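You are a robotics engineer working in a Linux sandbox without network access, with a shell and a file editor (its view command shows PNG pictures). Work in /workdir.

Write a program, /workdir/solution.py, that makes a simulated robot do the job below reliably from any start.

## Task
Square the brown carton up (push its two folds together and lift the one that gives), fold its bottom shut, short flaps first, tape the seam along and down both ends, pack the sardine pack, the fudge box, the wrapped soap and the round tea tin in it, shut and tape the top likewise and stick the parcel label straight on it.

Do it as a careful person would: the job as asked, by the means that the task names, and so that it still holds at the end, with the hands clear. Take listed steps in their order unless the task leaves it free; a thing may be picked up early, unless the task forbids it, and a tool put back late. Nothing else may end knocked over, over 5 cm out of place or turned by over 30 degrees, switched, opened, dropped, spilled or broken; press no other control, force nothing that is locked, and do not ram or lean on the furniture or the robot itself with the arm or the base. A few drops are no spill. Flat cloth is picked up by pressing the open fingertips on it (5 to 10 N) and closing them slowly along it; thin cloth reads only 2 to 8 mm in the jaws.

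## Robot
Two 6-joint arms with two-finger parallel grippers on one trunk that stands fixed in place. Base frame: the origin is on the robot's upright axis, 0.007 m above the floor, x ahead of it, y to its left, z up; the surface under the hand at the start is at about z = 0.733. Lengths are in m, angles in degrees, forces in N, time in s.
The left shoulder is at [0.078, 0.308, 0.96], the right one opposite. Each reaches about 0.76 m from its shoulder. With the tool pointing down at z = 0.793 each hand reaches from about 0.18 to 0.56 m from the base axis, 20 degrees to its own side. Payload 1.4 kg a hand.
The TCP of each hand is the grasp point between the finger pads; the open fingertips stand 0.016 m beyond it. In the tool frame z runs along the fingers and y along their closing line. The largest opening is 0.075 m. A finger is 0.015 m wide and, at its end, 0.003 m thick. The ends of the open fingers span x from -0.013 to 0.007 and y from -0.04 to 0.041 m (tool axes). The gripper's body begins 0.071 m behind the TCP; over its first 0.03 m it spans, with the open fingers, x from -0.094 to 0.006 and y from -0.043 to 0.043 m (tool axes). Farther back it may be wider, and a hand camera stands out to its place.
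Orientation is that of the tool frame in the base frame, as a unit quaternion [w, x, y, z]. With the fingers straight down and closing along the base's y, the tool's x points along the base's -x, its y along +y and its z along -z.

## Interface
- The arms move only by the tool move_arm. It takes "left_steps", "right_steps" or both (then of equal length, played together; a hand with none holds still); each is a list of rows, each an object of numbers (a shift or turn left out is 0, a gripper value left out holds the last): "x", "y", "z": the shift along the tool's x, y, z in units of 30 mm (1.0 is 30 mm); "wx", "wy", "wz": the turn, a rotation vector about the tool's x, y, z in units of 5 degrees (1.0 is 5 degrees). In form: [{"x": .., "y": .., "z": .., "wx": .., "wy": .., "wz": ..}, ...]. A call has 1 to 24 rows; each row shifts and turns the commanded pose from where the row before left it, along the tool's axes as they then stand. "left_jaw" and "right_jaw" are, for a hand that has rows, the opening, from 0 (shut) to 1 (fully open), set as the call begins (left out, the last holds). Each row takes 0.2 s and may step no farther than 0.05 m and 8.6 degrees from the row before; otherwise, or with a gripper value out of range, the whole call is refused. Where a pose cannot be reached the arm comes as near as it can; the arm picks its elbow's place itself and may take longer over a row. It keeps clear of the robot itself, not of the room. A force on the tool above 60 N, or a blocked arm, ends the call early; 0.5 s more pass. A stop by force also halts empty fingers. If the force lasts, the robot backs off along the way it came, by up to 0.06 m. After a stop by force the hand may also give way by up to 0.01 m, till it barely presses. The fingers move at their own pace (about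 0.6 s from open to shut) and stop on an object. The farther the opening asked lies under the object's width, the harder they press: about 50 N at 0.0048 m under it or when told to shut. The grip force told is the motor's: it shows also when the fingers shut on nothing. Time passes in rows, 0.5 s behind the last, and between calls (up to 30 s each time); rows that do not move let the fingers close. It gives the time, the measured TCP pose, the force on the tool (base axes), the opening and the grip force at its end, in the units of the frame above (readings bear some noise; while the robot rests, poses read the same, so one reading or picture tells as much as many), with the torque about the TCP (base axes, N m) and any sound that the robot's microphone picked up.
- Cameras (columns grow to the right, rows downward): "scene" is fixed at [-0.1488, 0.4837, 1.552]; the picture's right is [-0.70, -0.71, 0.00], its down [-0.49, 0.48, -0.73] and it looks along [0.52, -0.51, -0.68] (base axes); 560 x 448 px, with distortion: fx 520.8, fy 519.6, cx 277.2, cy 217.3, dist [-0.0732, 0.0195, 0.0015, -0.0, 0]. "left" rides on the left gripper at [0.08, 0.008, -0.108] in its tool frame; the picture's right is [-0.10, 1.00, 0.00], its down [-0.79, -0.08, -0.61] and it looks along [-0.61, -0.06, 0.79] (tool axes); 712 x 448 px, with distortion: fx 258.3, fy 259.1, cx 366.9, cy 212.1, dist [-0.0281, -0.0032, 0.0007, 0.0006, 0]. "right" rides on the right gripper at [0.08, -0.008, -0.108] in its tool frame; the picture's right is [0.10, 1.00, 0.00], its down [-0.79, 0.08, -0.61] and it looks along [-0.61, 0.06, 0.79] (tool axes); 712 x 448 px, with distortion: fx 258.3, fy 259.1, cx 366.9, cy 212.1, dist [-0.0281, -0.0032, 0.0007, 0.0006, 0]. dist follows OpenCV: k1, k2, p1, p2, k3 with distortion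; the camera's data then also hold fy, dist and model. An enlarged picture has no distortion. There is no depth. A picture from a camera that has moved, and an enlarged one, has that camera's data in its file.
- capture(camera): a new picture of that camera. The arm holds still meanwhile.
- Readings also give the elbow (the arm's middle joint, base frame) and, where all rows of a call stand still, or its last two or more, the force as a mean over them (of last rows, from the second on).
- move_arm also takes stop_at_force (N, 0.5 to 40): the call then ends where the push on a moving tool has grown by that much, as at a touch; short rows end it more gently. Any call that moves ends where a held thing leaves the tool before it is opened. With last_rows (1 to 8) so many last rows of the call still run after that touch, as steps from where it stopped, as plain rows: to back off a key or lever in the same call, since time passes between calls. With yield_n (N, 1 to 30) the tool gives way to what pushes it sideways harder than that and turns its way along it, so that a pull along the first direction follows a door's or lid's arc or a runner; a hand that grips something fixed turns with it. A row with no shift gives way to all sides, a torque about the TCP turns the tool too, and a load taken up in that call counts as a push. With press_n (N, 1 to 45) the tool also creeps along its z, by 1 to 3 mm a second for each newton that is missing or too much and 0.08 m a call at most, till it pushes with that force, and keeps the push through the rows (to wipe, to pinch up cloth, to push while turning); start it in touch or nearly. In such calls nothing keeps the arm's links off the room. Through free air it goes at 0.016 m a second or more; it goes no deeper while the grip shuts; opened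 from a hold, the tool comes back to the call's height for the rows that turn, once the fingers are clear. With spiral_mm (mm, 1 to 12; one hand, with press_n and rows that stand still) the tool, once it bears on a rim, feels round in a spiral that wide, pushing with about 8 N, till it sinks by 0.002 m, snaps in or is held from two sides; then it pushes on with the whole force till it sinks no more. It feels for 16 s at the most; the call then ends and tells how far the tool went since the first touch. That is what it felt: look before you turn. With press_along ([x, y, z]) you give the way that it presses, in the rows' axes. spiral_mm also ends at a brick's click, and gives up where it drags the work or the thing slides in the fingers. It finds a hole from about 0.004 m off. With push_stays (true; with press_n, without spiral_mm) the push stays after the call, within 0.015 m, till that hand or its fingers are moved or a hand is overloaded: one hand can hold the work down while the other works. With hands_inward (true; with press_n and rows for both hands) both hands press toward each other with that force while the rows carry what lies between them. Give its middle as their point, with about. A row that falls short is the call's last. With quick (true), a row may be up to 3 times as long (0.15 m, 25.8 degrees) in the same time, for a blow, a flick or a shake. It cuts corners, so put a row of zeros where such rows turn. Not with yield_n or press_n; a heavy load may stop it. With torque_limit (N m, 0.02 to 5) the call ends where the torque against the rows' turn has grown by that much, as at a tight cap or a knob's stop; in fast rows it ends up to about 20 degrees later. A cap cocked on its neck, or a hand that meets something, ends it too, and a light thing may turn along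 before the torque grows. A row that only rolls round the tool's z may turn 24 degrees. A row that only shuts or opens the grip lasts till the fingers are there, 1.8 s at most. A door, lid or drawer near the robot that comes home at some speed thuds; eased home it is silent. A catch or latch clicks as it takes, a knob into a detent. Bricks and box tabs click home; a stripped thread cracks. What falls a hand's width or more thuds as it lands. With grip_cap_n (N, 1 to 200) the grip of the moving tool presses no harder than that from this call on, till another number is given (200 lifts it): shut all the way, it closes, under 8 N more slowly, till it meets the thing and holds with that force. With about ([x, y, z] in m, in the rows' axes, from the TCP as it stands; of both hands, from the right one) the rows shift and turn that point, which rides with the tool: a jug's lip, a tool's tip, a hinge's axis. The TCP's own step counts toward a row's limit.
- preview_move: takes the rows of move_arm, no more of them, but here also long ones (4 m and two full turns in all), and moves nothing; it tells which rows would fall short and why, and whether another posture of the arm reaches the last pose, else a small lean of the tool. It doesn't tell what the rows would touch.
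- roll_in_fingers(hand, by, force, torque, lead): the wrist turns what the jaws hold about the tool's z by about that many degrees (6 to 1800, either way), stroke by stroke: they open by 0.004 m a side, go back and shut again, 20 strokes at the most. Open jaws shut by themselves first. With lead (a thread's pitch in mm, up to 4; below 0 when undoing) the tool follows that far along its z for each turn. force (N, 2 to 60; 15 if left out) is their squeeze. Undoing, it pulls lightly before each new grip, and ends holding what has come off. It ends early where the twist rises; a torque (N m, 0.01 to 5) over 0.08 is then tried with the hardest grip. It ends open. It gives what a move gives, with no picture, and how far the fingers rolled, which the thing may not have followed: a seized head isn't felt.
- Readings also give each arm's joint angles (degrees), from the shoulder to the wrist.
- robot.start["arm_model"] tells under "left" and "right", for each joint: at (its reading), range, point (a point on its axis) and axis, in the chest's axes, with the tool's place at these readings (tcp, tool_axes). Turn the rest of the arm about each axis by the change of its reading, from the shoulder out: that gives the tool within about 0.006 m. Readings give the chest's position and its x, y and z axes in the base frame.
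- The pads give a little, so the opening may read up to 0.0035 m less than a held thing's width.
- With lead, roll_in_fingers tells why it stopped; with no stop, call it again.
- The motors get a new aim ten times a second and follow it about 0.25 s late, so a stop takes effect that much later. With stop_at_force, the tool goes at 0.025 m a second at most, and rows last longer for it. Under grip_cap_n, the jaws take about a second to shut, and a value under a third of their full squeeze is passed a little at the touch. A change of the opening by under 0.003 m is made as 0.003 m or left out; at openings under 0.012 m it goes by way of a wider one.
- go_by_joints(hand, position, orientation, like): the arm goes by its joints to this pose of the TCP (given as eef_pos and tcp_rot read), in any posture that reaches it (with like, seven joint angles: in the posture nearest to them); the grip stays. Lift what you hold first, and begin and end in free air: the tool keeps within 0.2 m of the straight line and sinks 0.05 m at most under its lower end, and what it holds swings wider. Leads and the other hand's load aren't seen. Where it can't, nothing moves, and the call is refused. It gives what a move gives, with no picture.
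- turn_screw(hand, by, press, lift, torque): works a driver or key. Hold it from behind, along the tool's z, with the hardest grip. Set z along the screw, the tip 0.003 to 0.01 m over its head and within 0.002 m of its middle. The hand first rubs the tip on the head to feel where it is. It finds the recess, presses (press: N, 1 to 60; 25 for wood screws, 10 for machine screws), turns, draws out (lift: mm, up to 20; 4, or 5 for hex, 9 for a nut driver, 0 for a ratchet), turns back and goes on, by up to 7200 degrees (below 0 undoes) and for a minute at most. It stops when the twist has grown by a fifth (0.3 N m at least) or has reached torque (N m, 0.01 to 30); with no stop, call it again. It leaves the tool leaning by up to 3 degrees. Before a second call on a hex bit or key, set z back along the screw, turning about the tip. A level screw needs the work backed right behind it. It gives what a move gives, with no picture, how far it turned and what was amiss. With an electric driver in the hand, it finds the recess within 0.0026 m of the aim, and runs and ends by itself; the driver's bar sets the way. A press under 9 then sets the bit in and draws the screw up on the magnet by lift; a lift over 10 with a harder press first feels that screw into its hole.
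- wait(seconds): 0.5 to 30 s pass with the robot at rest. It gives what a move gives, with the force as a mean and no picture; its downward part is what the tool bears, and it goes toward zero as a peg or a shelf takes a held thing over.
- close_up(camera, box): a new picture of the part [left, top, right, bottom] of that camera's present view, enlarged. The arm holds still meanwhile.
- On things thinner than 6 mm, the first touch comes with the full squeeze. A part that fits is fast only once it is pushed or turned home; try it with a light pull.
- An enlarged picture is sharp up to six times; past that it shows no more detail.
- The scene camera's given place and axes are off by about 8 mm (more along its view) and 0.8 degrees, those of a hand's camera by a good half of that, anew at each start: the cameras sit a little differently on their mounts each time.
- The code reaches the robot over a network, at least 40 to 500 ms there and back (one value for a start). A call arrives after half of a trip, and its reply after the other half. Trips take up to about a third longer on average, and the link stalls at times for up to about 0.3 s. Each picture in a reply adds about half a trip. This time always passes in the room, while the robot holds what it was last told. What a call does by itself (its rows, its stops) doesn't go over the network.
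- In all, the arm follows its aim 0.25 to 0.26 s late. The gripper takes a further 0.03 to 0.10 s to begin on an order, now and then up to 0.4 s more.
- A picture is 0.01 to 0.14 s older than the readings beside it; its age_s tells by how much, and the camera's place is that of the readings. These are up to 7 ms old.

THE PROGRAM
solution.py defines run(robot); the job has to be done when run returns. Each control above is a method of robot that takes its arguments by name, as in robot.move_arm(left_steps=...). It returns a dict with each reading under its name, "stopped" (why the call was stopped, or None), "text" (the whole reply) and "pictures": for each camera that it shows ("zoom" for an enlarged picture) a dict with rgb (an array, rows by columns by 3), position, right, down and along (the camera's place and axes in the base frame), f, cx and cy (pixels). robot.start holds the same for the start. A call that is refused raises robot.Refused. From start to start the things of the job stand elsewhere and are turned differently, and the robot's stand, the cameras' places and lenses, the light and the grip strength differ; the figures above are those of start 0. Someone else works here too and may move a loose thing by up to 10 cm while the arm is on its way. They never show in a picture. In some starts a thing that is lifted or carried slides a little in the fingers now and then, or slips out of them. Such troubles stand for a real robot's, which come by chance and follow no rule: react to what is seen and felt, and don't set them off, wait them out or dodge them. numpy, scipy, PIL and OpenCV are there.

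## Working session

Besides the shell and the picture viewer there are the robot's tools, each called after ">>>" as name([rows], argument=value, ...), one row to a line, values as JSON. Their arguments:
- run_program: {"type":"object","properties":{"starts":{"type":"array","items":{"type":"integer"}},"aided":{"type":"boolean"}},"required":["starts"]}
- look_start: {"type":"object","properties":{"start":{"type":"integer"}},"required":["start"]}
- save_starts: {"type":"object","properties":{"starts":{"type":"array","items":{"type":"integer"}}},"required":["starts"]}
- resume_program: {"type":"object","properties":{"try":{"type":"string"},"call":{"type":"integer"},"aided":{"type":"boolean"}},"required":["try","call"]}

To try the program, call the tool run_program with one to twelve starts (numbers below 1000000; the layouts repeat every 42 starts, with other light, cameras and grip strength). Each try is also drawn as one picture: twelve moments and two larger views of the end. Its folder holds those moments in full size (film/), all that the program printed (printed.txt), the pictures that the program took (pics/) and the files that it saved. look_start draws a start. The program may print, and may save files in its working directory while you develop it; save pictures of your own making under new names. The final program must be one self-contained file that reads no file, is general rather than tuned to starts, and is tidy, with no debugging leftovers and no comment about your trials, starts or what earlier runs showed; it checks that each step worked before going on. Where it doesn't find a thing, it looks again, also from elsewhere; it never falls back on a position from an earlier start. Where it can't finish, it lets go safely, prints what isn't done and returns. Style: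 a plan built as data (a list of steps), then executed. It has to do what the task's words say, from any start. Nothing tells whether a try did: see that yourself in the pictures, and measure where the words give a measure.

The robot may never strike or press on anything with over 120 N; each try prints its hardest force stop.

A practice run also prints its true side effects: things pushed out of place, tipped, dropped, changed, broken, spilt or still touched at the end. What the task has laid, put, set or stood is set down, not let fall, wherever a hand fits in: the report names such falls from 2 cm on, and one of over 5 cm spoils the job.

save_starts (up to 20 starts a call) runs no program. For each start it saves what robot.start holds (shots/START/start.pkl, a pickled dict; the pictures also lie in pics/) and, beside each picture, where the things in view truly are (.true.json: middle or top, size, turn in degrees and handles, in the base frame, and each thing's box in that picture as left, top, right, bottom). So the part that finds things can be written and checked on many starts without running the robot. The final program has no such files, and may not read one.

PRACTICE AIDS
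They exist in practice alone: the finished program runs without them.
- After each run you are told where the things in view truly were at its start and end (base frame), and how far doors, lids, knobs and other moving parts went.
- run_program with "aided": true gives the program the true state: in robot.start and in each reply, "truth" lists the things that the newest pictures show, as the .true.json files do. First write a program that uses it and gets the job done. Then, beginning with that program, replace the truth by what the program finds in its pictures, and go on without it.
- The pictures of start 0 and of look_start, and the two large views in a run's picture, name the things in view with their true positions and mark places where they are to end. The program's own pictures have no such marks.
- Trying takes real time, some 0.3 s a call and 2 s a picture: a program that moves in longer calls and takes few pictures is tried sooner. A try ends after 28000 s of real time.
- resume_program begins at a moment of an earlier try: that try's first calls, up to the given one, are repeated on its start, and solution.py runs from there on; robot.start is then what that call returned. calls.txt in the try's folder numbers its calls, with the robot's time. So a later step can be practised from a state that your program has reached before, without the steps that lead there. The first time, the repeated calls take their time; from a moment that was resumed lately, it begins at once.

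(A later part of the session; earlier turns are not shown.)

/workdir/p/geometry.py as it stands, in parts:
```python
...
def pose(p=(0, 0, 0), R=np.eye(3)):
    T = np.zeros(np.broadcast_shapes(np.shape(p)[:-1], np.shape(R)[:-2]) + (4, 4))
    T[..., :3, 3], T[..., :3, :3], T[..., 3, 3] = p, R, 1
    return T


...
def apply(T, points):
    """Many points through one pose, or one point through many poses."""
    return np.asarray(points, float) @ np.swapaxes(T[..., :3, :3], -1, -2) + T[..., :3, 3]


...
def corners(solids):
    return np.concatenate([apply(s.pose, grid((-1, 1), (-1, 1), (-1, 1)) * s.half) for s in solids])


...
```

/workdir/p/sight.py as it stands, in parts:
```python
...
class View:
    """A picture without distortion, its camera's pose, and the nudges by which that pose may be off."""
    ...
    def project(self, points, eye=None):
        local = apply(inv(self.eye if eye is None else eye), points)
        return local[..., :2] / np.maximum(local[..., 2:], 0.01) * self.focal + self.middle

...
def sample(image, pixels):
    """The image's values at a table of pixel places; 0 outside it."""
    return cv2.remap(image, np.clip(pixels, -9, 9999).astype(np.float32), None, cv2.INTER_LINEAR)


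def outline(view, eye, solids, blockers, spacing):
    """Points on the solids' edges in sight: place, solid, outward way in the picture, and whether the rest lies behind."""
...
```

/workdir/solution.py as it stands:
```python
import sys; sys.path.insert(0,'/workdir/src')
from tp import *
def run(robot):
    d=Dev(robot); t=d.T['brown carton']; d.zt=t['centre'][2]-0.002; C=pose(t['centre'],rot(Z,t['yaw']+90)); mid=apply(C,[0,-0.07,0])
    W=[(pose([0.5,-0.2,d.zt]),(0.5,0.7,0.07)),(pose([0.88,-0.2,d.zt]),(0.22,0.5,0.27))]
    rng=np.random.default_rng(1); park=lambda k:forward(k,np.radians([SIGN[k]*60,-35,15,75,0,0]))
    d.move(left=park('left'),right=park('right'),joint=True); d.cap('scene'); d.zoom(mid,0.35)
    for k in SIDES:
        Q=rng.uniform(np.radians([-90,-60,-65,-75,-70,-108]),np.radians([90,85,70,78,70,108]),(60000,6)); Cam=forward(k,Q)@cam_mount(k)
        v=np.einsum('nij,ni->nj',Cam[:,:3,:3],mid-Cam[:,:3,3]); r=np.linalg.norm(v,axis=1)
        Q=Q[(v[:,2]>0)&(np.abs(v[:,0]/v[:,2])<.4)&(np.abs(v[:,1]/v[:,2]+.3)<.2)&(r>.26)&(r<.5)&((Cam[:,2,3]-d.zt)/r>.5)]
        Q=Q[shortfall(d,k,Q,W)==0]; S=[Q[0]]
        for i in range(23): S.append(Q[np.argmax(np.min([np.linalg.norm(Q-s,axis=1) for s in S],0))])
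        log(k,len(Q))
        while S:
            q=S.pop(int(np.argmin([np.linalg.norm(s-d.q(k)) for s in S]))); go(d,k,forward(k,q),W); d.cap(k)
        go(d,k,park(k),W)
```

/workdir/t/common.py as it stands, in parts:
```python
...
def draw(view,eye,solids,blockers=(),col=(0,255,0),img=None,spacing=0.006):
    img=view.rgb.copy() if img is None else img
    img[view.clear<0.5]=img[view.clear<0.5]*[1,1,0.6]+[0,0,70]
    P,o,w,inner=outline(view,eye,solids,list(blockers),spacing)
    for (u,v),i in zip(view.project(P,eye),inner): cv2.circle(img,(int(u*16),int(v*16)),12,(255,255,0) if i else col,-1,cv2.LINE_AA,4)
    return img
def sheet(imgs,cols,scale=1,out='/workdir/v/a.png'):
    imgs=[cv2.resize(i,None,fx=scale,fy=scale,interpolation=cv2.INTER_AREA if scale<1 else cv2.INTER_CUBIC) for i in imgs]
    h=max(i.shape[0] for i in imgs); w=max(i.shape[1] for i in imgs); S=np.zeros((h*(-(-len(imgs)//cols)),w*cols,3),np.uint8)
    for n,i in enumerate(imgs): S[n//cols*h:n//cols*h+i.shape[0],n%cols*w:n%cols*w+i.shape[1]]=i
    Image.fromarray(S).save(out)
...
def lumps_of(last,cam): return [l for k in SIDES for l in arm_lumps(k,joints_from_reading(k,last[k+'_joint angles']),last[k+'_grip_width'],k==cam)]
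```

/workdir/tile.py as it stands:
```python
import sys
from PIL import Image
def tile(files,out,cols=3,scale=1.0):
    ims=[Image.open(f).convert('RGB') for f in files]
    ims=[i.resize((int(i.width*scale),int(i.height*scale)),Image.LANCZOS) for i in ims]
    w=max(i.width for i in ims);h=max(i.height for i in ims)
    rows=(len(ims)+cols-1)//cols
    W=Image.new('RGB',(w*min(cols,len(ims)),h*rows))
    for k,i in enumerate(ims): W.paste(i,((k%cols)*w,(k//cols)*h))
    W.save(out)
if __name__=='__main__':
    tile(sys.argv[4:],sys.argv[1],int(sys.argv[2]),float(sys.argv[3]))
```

```bash
cd /workdir && cat > t/crop.py <<'E'
from common import *
A=pickle.load(open('t/cal.pkl','rb')); imgs=[]
for name,size,n in (('label feeder',.11,10),('blue tape gun',.17,10)):
  C=[]
  for o in A:
    if o['F'].match<.75 or o['F'].count<90: continue
    D=pickle.load(open(o['f'],'rb')); T=pickle.load(open(f"runs/{o['run']}/st100.pkl",'rb'))['T']; t=T[name]; eye=o['F'].eyes[0]
    v=View(D['pic'],eye,np.eye(6),lumps_of(D['last'],o['cam'])); S=Solid(pose(t['centre'],rot(Z,t['yaw'])),np.array(t['size'])/2,'dark'); P=corners([S]); px=v.project(P)
    vis=sample(v.clear,px[None]).mean(); z=apply(inv(eye),t['centre'])[2]; h=int(v.focal[0]*size/max(z,.05)*1.1)
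    if vis<.7: continue
    c=px.mean(0); M=np.array([[190/h,0,190-c[0]*190/h],[0,190/h,190-c[1]*190/h]]); im=cv2.warpAffine((255*(v.rgb/255)**.7).astype('u1'),M,(380,380),flags=cv2.INTER_CUBIC)
    for p in px@M[:,:2].T+M[:,2]: cv2.circle(im,(int(p[0]),int(p[1])),2,(255,0,0),-1)
    C.append((h*vis**2,im))
  imgs+=[i for _,i in sorted(C,key=lambda c:-c[0])[:n]]
sheet(imgs,5)
E
python3 t/crop.py; python3 tile.py v/b.png 3 1 runs/043_start9/s232_zleft.png runs/044_start9/s266_zleft.png runs/034_start9/s132_zscene.png
```

```text
(no output)
```

View /workdir/v/a.png

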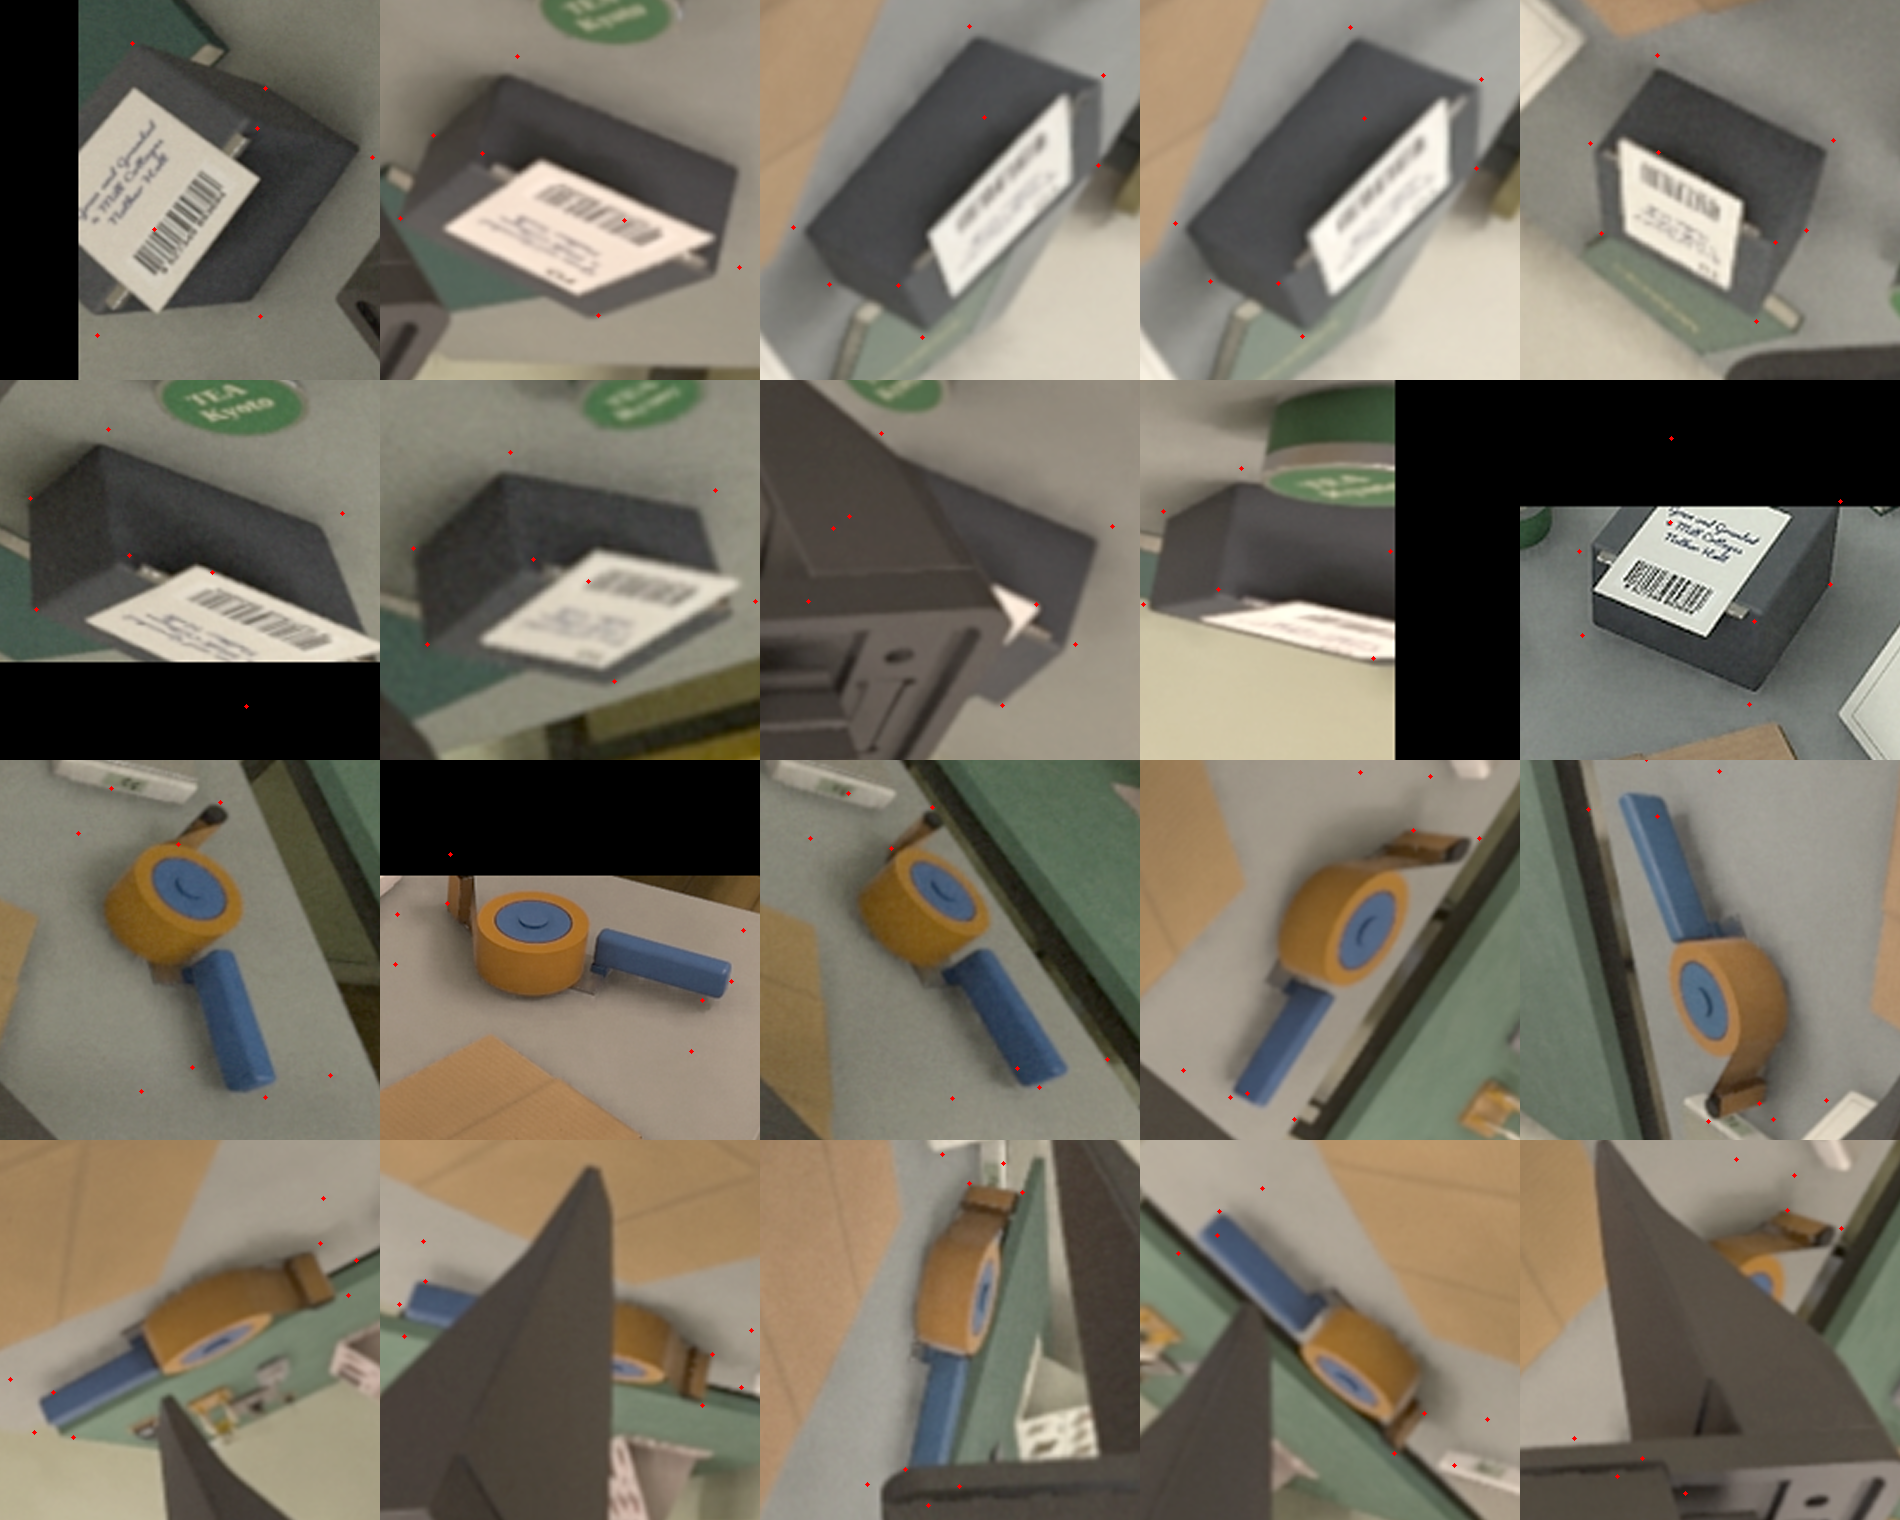

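View /workdir/v/b.png

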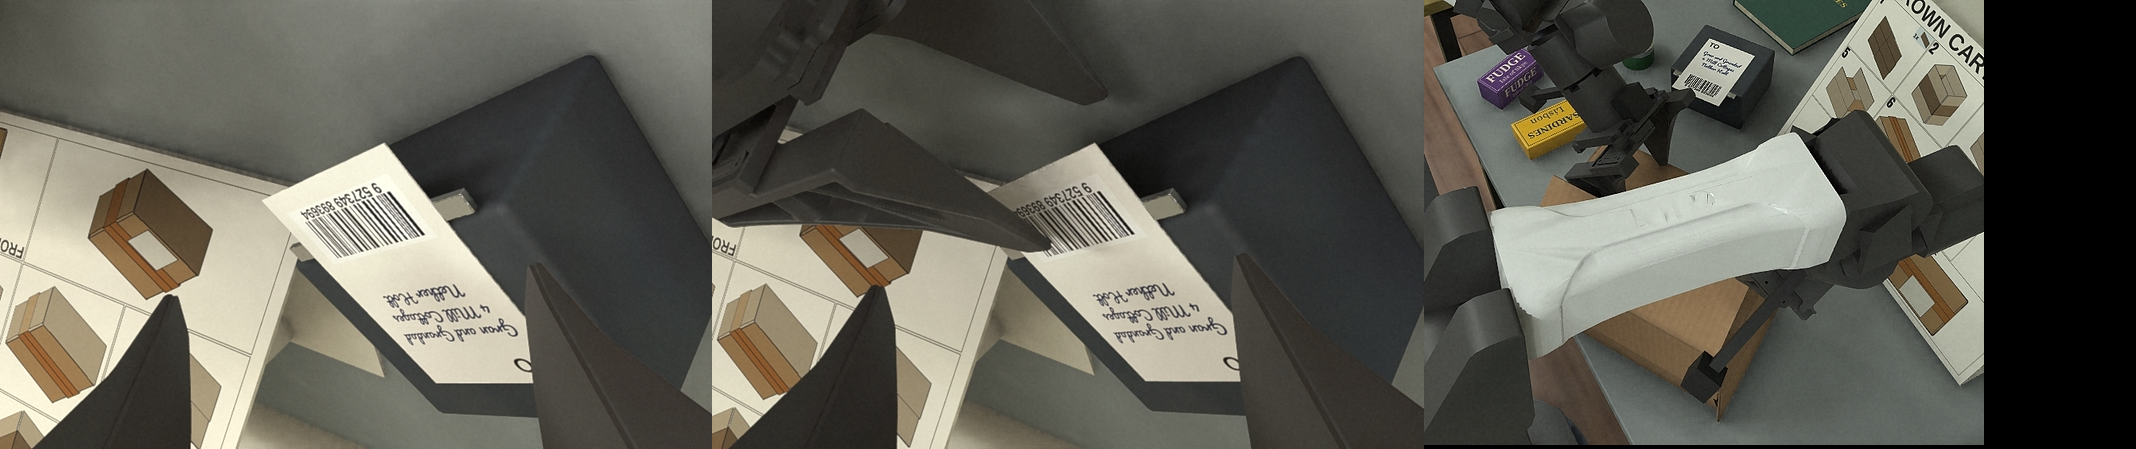

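```bash
cd /workdir && cat > t/dims.py <<'E'
from common import *
A=pickle.load(open('t/cal.pkl','rb')); imgs=[]
for run in ('045_start9','045_start16'):
    T=pickle.load(open(f"runs/{run}/st100.pkl",'rb'))['T']; zt=T['brown carton']['centre'][2]-.002; V=[]
    for o in A:
        if o['run']!=run or o['F'].match<.75 or o['F'].count<90: continue
        D=pickle.load(open(o['f'],'rb')); C=np.linalg.inv(o['F'].grasp[0]+np.diag(np.array([.01]*3+[.05]*3)**-2.))
        V.append(View(D['pic'],o['F'].eyes[0],np.linalg.cholesky(C),lumps_of(D['last'],o['cam'])))
    t=T['parcel label']; L=pose([*t['centre'][:2],zt],rot(Z,t['yaw']+90))
    def feeder(x): F=L@pose([x[0],x[1],0],rot(Z,x[2])); return [Solid(F@pose([0,0,x[3]]),(x[4],x[5],.0003),'white'),Solid(F@pose([x[6],0,x[9]]),x[7:10],'dark')]
    t=T['blue tape gun']; G=pose(t['centre'],rot(Z,t['yaw']))@pose([.1405,-.0495,0]); print(t,zt)
    def gun(x):
        F=G@pose([x[0],x[1],0]); return [Solid(F@pose([-.1073,.0578,x[2]]),(x[3],x[3],x[4]),'orange',24),Solid(F@pose([-.1073,.0578,x[2]]),(x[5],x[5],x[4]+.002),'blue',24),Solid(F@pose(x[6:9],rot(Z,x[12])@rot(Y,x[13])),x[9:12],'blue')]
    x0=[.70,-.12,-8] if run[-1]=='9' else [.62,-.39,-12]
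    def leaf(x): return [Solid(pose([x[0],x[1],zt],rot(Z,x[2])@rot(Y,x[3]))@pose([0,0,x[5]]),(.001,x[4],x[5]),'white')]
    for b,g,s in ((feeder,[0,0,0,.075,.057,.038,.03,.053,.06,.037],[.003,.003,1]+[.003]*7),(gun,[0,0,0,.0545,.025,.037,-.23,.032,0,.063,.012,.015,0,0],[.003]*12+[2,2])):
        F=fit(V,b,g,s,spacing=.008,spans=(12,6,4,4)); print(F.values,F.match,F.count)
        n=[len(outline(v,e,b(F.values),[],.008)[0])/np.linalg.norm(e[:3,3]-b(F.values)[0].pose[:3,3]) for v,e in zip(V,F.eyes)]; i=np.argmax(n); imgs.append(draw(V[i],F.eyes[i],b(F.values)))
    best=max([fit(V[::2],leaf,[x0[0]+dx,x0[1]+dy,x0[2],27,.21,.1485],[.03,.03,5,3,.003,.003],spacing=.03) for dx in (-.06,0) for dy in (-.04,.04)],key=lambda F:F.match)
    F=fit(V,leaf,best.values,[.01,.01,2,2,.003,.003],spacing=.02); print(F.values,F.match); imgs.append(draw(V[1],F.eyes[1],leaf(F.values)))
sheet(imgs,3,.9)
E
python3 t/dims.py
```

```text
{'name': 'blue tape gun', 'centre': [0.552, -0.523, 0.769], 'size': [0.307, 0.125, 0.058], 'yaw': 26.0, 'tilt': 0, 'foot_top_z': [0.74, 0.798], 'handles': [[0.476, -0.58, 0.769]], 'n': 98} 0.74
[-0.0001 -0.0007  0.1095  0.0739  0.0572  0.0388  0.0299  0.0526  0.0587  0.0365] 0.6195750554533603 933
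[ 0.0007 -0.      0.0013  0.0529  0.0241  0.0351 -0.2297  0.0294  0.0011  0.0637  0.0126  0.0136 -0.5496  1.0442] 0.43203416893940794 2292
[ 0.6334 -0.1483  0.444  29.728   0.2122  0.1523] 0.642990425294994
{'name': 'blue tape gun', 'centre': [0.436, -0.642, 0.764], 'size': [0.307, 0.125, 0.058], 'yaw': -8.0, 'tilt': 0, 'foot_top_z': [0.735, 0.793], 'handles': [[0.341, -0.646, 0.764]], 'n': 100} 0.735
[ 0.002  -0.001  -0.2363  0.0744  0.0566  0.039   0.0315  0.053   0.059   0.0367] 0.6137432540887546 1435
[-0.0006  0.0024  0.0022  0.0514  0.0235  0.0358 -0.2307  0.0304  0.0007  0.0634  0.0101  0.0141  0.3124 -0.3253] 0.5472317095760221 2505
[  0.6937  -0.365  -14.1276  29.2034   0.2094   0.1519] 0.3473182860623828
```

View /workdir/v/a.png

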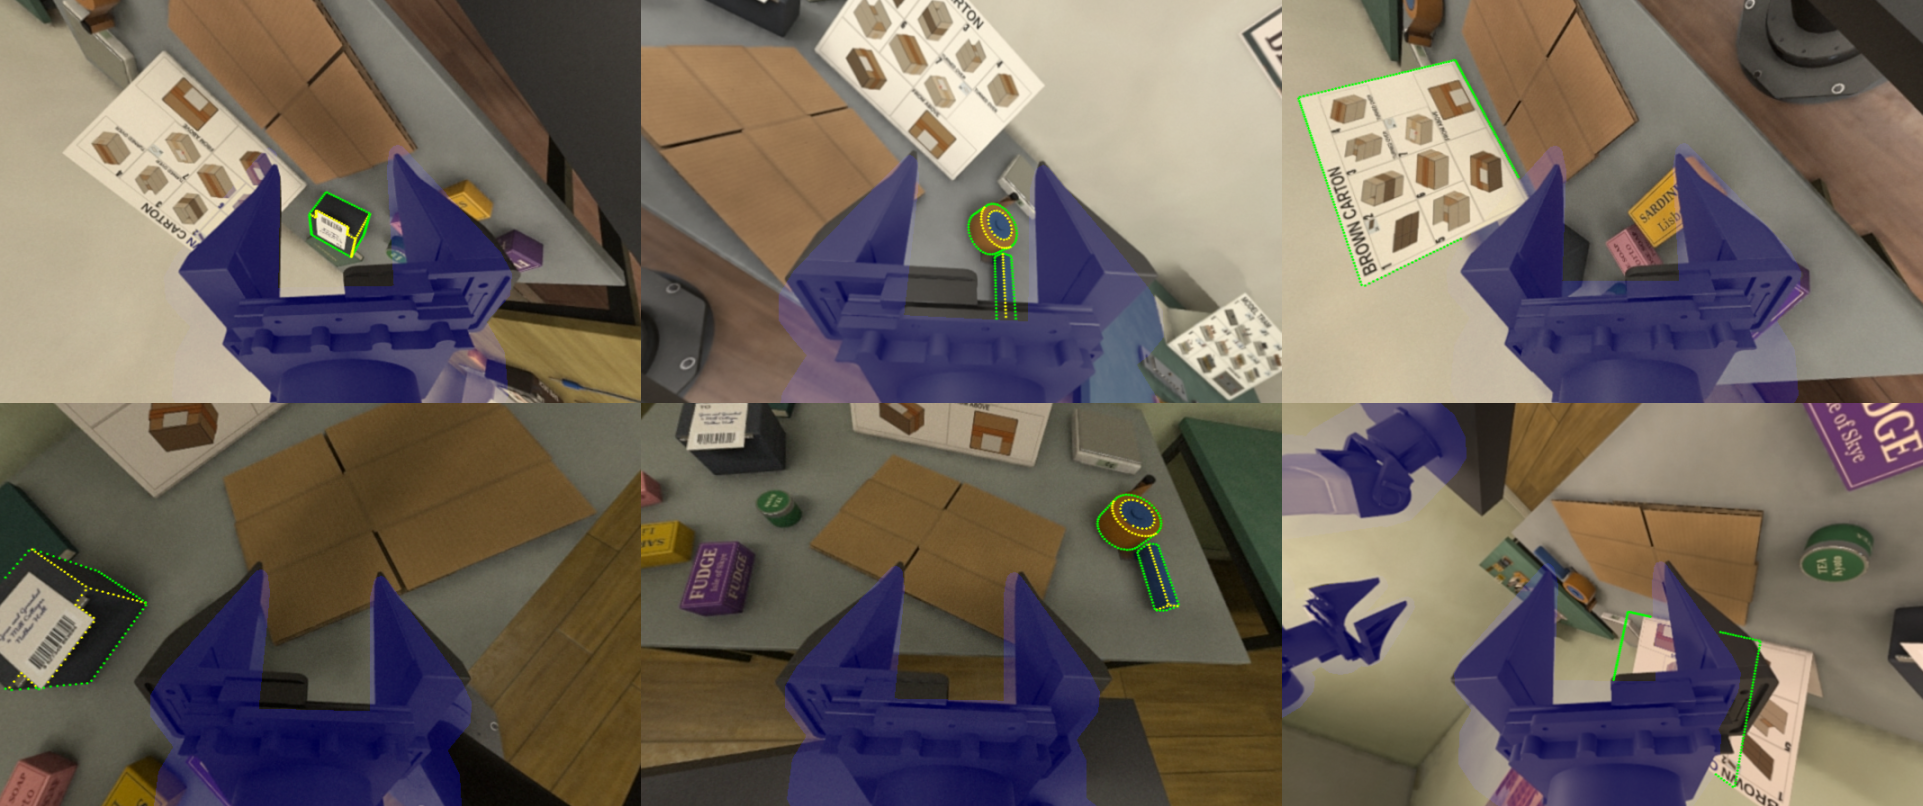

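```bash
cd /workdir && for r in 009 035 040 044; do echo "#### $r"; tail -n +3 runs/${r}_start9/solution.py | cut -c1-330; done; cut -c1-170 runs/009_start9/log.txt | sed -n '1,200p' | grep -v " l tip" | awk 'NR<40' | sed 's/ b[bt]f=.*lw=/ lw=/' | cut -c1-120
```

```text
#### 009
def run(robot):
    d=Dev(robot,'006_start9/st9.pkl'); C=d.C; ey=C[:3,1]
    def hand(k,y,z,tilt):
        return C@tip([0,y,z],rot(X,-SIGN[k]*tilt)@axes(-Z,-X))
    L=hand('left',0.122,0.003,30); R=hand('right',-0.292,0.004,25)
    d.move(left=push('left',L,-6*ey-5*Z),right=push('right',R,4*ey-3*Z),v=0.07); sh(d,'left'); sh(d,'right')
    for f in (20,28,34,40,46):
        d.move(left=push('left',L,-0.6*f*ey-0.45*f*Z),right=push('right',hand('right',-0.290,0.008,25),f*ey+2*Z),v=0.07,hold=1); sh(d,'left',f); sh(d,'right'); d.angles()
        if d.T['left wall']['now']>6: break
    def arc(a,f,fl,r=0.168):
        t=math.radians(a)
        R=hand('right',-0.122-r*math.cos(t),-0.005+r*math.sin(t),25+min(a,90)*0.15)
        u=C[:3,:3]@unit([0,0.24+r*math.cos(t),-r*math.sin(t)])
        d.move(left=push('left',hand('left',0.122,0.003,30+max(0,a-80)*0.6),-fl*ey-(3+0.5*fl)*Z),right=push('right',R,f*u+2*Z),v=0.06); sh(d,'right',a); d.angles()
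    for a,f,fl in ((12,24,14),(25,16,8),(40,11,5),(60,9,4),(75,8,3),(90,8,3)):
        if a>d.T['left wall']['now']: arc(a,f,fl)
    d.zoom(apply(C,[0,-0.0,0.05]),0.28)
    if d.T['left wall']['now']<60: return
    for a in (85,75,65,55): arc(a,0,2)
    d.zoom(apply(C,[0,-0.0,0.05]),0.28)
    for a in (75,90,105,120): arc(a,8,2)
    d.zoom(apply(C,[0,-0.0,0.05]),0.28)
    for a in (110,95,80,65): arc(a,0,2)
    d.zoom(apply(C,[0,-0.0,0.05]),0.28)
    d.call('wait',seconds=10); d.angles(); d.save()
#### 035
def run(robot):
    d=Dev(robot,'034_start9/st142.pkl'); zt=d.zt; W=d.W; P=[0.39,-0.15,0.9]; e='bottom'
    B,c,f=state(d); R=B[:3,:3]@(carton(Dev(robot,'034_start9/st123.pkl'))[0][:3,:3].T)@d.H[:3,:3]
    R=axes(d.H[:3,2]-B[:3,1]*(B[:3,1]@d.H[:3,2]),y=B[:3,1]*np.sign(B[:3,1]@d.H[:3,1]))
    d.move(left=pose(0.08*Z)@d.H); B,c,f=state(d)
    H=d.H=tip(apply(B,[0.06,0,-0.0545]),R)
    d.move(left=pose(0.075*Z)@H); jsettle(d,'left',pose(0.065*Z)@H); servo(d,{'left':pose(0.03*Z)@H}); state(d); servo(d,{'left':H}); state(d)
    d.move(left=push('left',H,-16*Z)); B,c,f=state(d); sh(d,'left')
    GT=d.GT; RO=inv(GT)[:3,3]; COM=apply(inv(GT),[-0.115,0.045,0]); t=B[:3,0]; l=np.cross(Z,t); top=apply(B,[0,0,-0.0545])
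    def at(s,h,al,F=(0,0)): return loads('right',pose(top+s*t+h*Z,rot(l,-al)@axes(l,-Z))@GT,[(4*Z,COM),(F[0]*t+F[1]*Z,RO)])
    def mv(s,h,al,F=(0,0),**k):
        d.move(right=at(s,h,al,F),v=0.08,**k); p=apply(d.pose('right'),RO)-top; log((s,h,al,F),'roller',(np.array([p@t,p@l,p[2]])*1000).round(),felt(d,'right',RO).round(1),np.degrees(d.q('right')).round()); state(d)
    d.move(right=pose(0.15*Z)@d.cmd['right']); d.move(right=at(-0.22,0.05,10),joint=True)
    mv(-0.18,-0.02,10); mv(-0.16,-0.05,10); d.zoom(P,0.3); d.cap('left'); d.cap('right'); log(d.T['blue tape gun'])
#### 040
def run(robot):
    g=pickle.load(open('/workdir/runs/034_start9/st131.pkl','rb'))['T']['blue tape gun']
    d=Dev(robot,'039_start9/st193.pkl'); zt=d.zt; W=d.W; B,c,f=state(d)
    G=pose(g['centre'],rot(Z,g['yaw']))@pose([0.1405,-0.0495,0]); log(g)
    GT=d.GT; T=G@pose([-.195,.031,0],rot(Z,3))@pose([.195,-.031,0])@GT; COM=apply(inv(GT),[-0.115,0.045,0])
    L=lambda h,w=5:loads('right',pose(h*Z)@T,[(w*Z,COM)])
    d.move(right=L(0.08),joint=True); d.move(right=L(0.0,2),v=0.05); log(d.T['blue tape gun']); d.move(right=L(0.0,0),v=0.05); d.jaw('right',0.7,3); d.move(right=L(0.08,0)); log(d.T['blue tape gun'])
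    p=apply(B,[-0.122,0,-0.02])
    go(d,'right',view(d,'right',p-0.16*B[:3,0]+0.12*Z-0.04*B[:3,1],p,boxes=W+plates(B,c,f)),W,plates(B,c,f)); d.cap('right'); state(d)
#### 044
def run(robot):
    d=Dev(robot,'043_start9/st258.pkl'); L=d.L
    p=d.call('capture',camera='left')['pictures']['left']
    def look(P=apply(L,[-.03,0,0]),s=130):
        u,v=project(p,P)[0]; v=np.clip(v,s*.63,448-s*.63); u=np.clip(u,s,712-s); d.zoombox('left',[u-s,v-s*.63,u+s,v+s*.63])
    R=L[:3,:3]@rot(Z,-10)@rot(Y,10)@axes(X,y=Z); T=[tip(apply(L,[u,0,0.008]),R) for u in (-.11,-.045)]
    d.move(right=T[0],right_jaw=0.8); jsettle(d,'right',T[0]); servo(d,{'right':blend(T[0],T[1],.6)}); servo(d,{'right':T[1]}); sh(d,'right'); look()
    d.jaw('right',0,4); sh(d,'right'); look()
    for u,h in ((-.05,.02),(-.06,.035),(-.08,.05),(-.11,.06),(-.12,.1)):
        servo(d,{'right':tip(apply(L,[u,0,h]),R)},v=0.04); sh(d,'right'); log(d.T['parcel label'],d.T['label feeder']['centre'])
        if h>.02: look(apply(d.pose('right'),[0,0,.04]),170)
10  r tip [ 402. -375.  741.] dq [-1.3  0.8 -1.7 -0.2  0.7 -2.1] felt [ 0.4 -4.9  6.5] F [5.8, -7.0, 0.2] w 0.0
11  r tip [ 400. -367.  748.] dq [ -4.8   0.7  -1.9  -8.1 -15.7  -4.5] felt [ -1.5 -18.9  -0.2] F [3.1, -20.9, -3.9] w 0
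11  t 18.4 [0.431, -0.082, 0.744] -98.0 1 lw=2 rw=2
12  r tip [ 397. -363.  750.] dq [ -6.5   0.3  -2.4 -10.4 -22.9  -6. ] felt [ -2.7 -26.3  -0.4] F [-0.1, -25.5, -2.8] w 
12  t 19.8 [0.43, -0.081, 0.744] -98.0 1 lw=2 rw=2
13  r tip [ 396. -360.  751.] dq [ -7.7   0.   -2.8 -12.  -28.2  -7. ] felt [ -3.5 -31.4  -1. ] F [-1.4, -31.0, -2.4] w 
13  t 21.1 [0.43, -0.08, 0.742] -98.0 0 lw=4 rw=4
  call 14 move_arm stopped in row 3 (right hand): the arm was blocked; the commanded pose is now the measured one ['stop
14  r tip [ 394. -366.  752.] dq [-0.   0.1 -0.   0.   0.  -0.1] felt [-0.  -0.1  0.2] F [-1.4, -0.7, 1.0] w 0.0
14  t 22.4 [0.429, -0.079, 0.742] -98.0 0 lw=5 rw=5
  call 15 move_arm stopped in row 14 (right hand): the arm was blocked; the commanded pose is now the measured one ['sto
15  r tip [ 388. -363.  763.] dq [-0.   0.  -0.  -0.   0.  -0.1] felt [ 0.  -0.1  0.1] F [-1.3, -2.7, 0.6] w 0.0
15  t 25.7 [0.428, -0.077, 0.745] -99.0 1 lw=6 rw=6
  call 16 move_arm None ['stops so far: 2']
16 12 r tip [ 389. -356.  771.] dq [ -4.9   0.6  -2.4  -5.8 -19.3  -4. ] felt [ -3.5 -20.4  -0.3] F [0.7, -24.2, -0.9] w
16  t 28.3 [0.428, -0.076, 0.742] -99.0 0 lw=12 rw=12
  call 17 move_arm None ['stops so far: 2']
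17 25 r tip [ 390. -348.  803.] dq [ -3.3   0.5  -0.4  -3.8 -11.6  -2.9] felt [ -2.4 -13.3  -0.4] F [-3.7, -13.7, -0.3] 
17  t 29.5 [0.428, -0.076, 0.742] -99.0 0 lw=23 rw=23
  call 18 move_arm None ['stops so far: 2']
18 40 r tip [ 396. -319.  841.] dq [-1.5  0.9  0.4 -1.8 -4.8 -2.2] felt [-1.1 -6.  -0.9] F [-2.9, -5.5, -0.8] w 0.0
18  t 30.8 [0.428, -0.077, 0.743] -99.0 0 lw=41 rw=41
  call 19 move_arm None ['stops so far: 2']
19 60 r tip [ 403. -273.  875.] dq [-0.7  1.4  0.8 -1.1 -1.3 -1.7] felt [-0.2 -2.5 -1. ] F [-1.3, -4.0, -3.3] w 0.0
19  t 32.2 [0.428, -0.078, 0.746] -99.0 1 lw=59 rw=59
  call 20 move_arm None ['stops so far: 2']
20 75 r tip [ 406. -239.  892.] dq [-0.6  1.2  0.2  0.9 -1.5 -1.5] felt [-1.1 -2.4 -0.2] F [3.7, -4.6, -1.1] w 0.0
20  t 33.4 [0.426, -0.078, 0.747] -100.0 2 lw=73 rw=73
  call 21 move_arm None ['stops so far: 2']
21 90 r tip [ 416. -199.  899.] dq [-0.4  1.6 -1.2  1.6 -1.1 -1.3] felt [-0.9 -1.9  0.4] F [8.9, -4.9, -0.2] w 0.0
21  t 35.0 [0.426, -0.078, 0.748] -100.0 2 lw=89 rw=89
  call 23 move_arm None ['stops so far: 2']
23 85 r tip [ 418. -215.  902.] dq [ 0.5  1.6  0.2 -1.   1.7  1.1] felt [ 0.9  2.4 -1.1] F [3.8, -1.3, -2.3] w 0.0
23  t 36.6 [0.429, -0.078, 0.75] -99.0 3 lw=83 rw=83
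  call 24 move_arm None ['stops so far: 2']
24 75 r tip [ 411. -244.  899.] dq [ 0.4  0.6  1.  -0.9  1.7  0.9] felt [ 0.6  2.  -1.2] F [-3.5, 1.9, -3.0] w 0.0
24  t 37.8 [0.43, -0.078, 0.751] -98.0 4 lw=70 rw=70
  call 25 move_arm None ['stops so far: 2']
25 65 r tip [ 409. -270.  897.] dq [ 0.5 -0.8  1.  -0.7  1.9  0.7] felt [ 0.6  2.2 -0.5] F [-7.1, 4.0, -1.3] w 0.0
```

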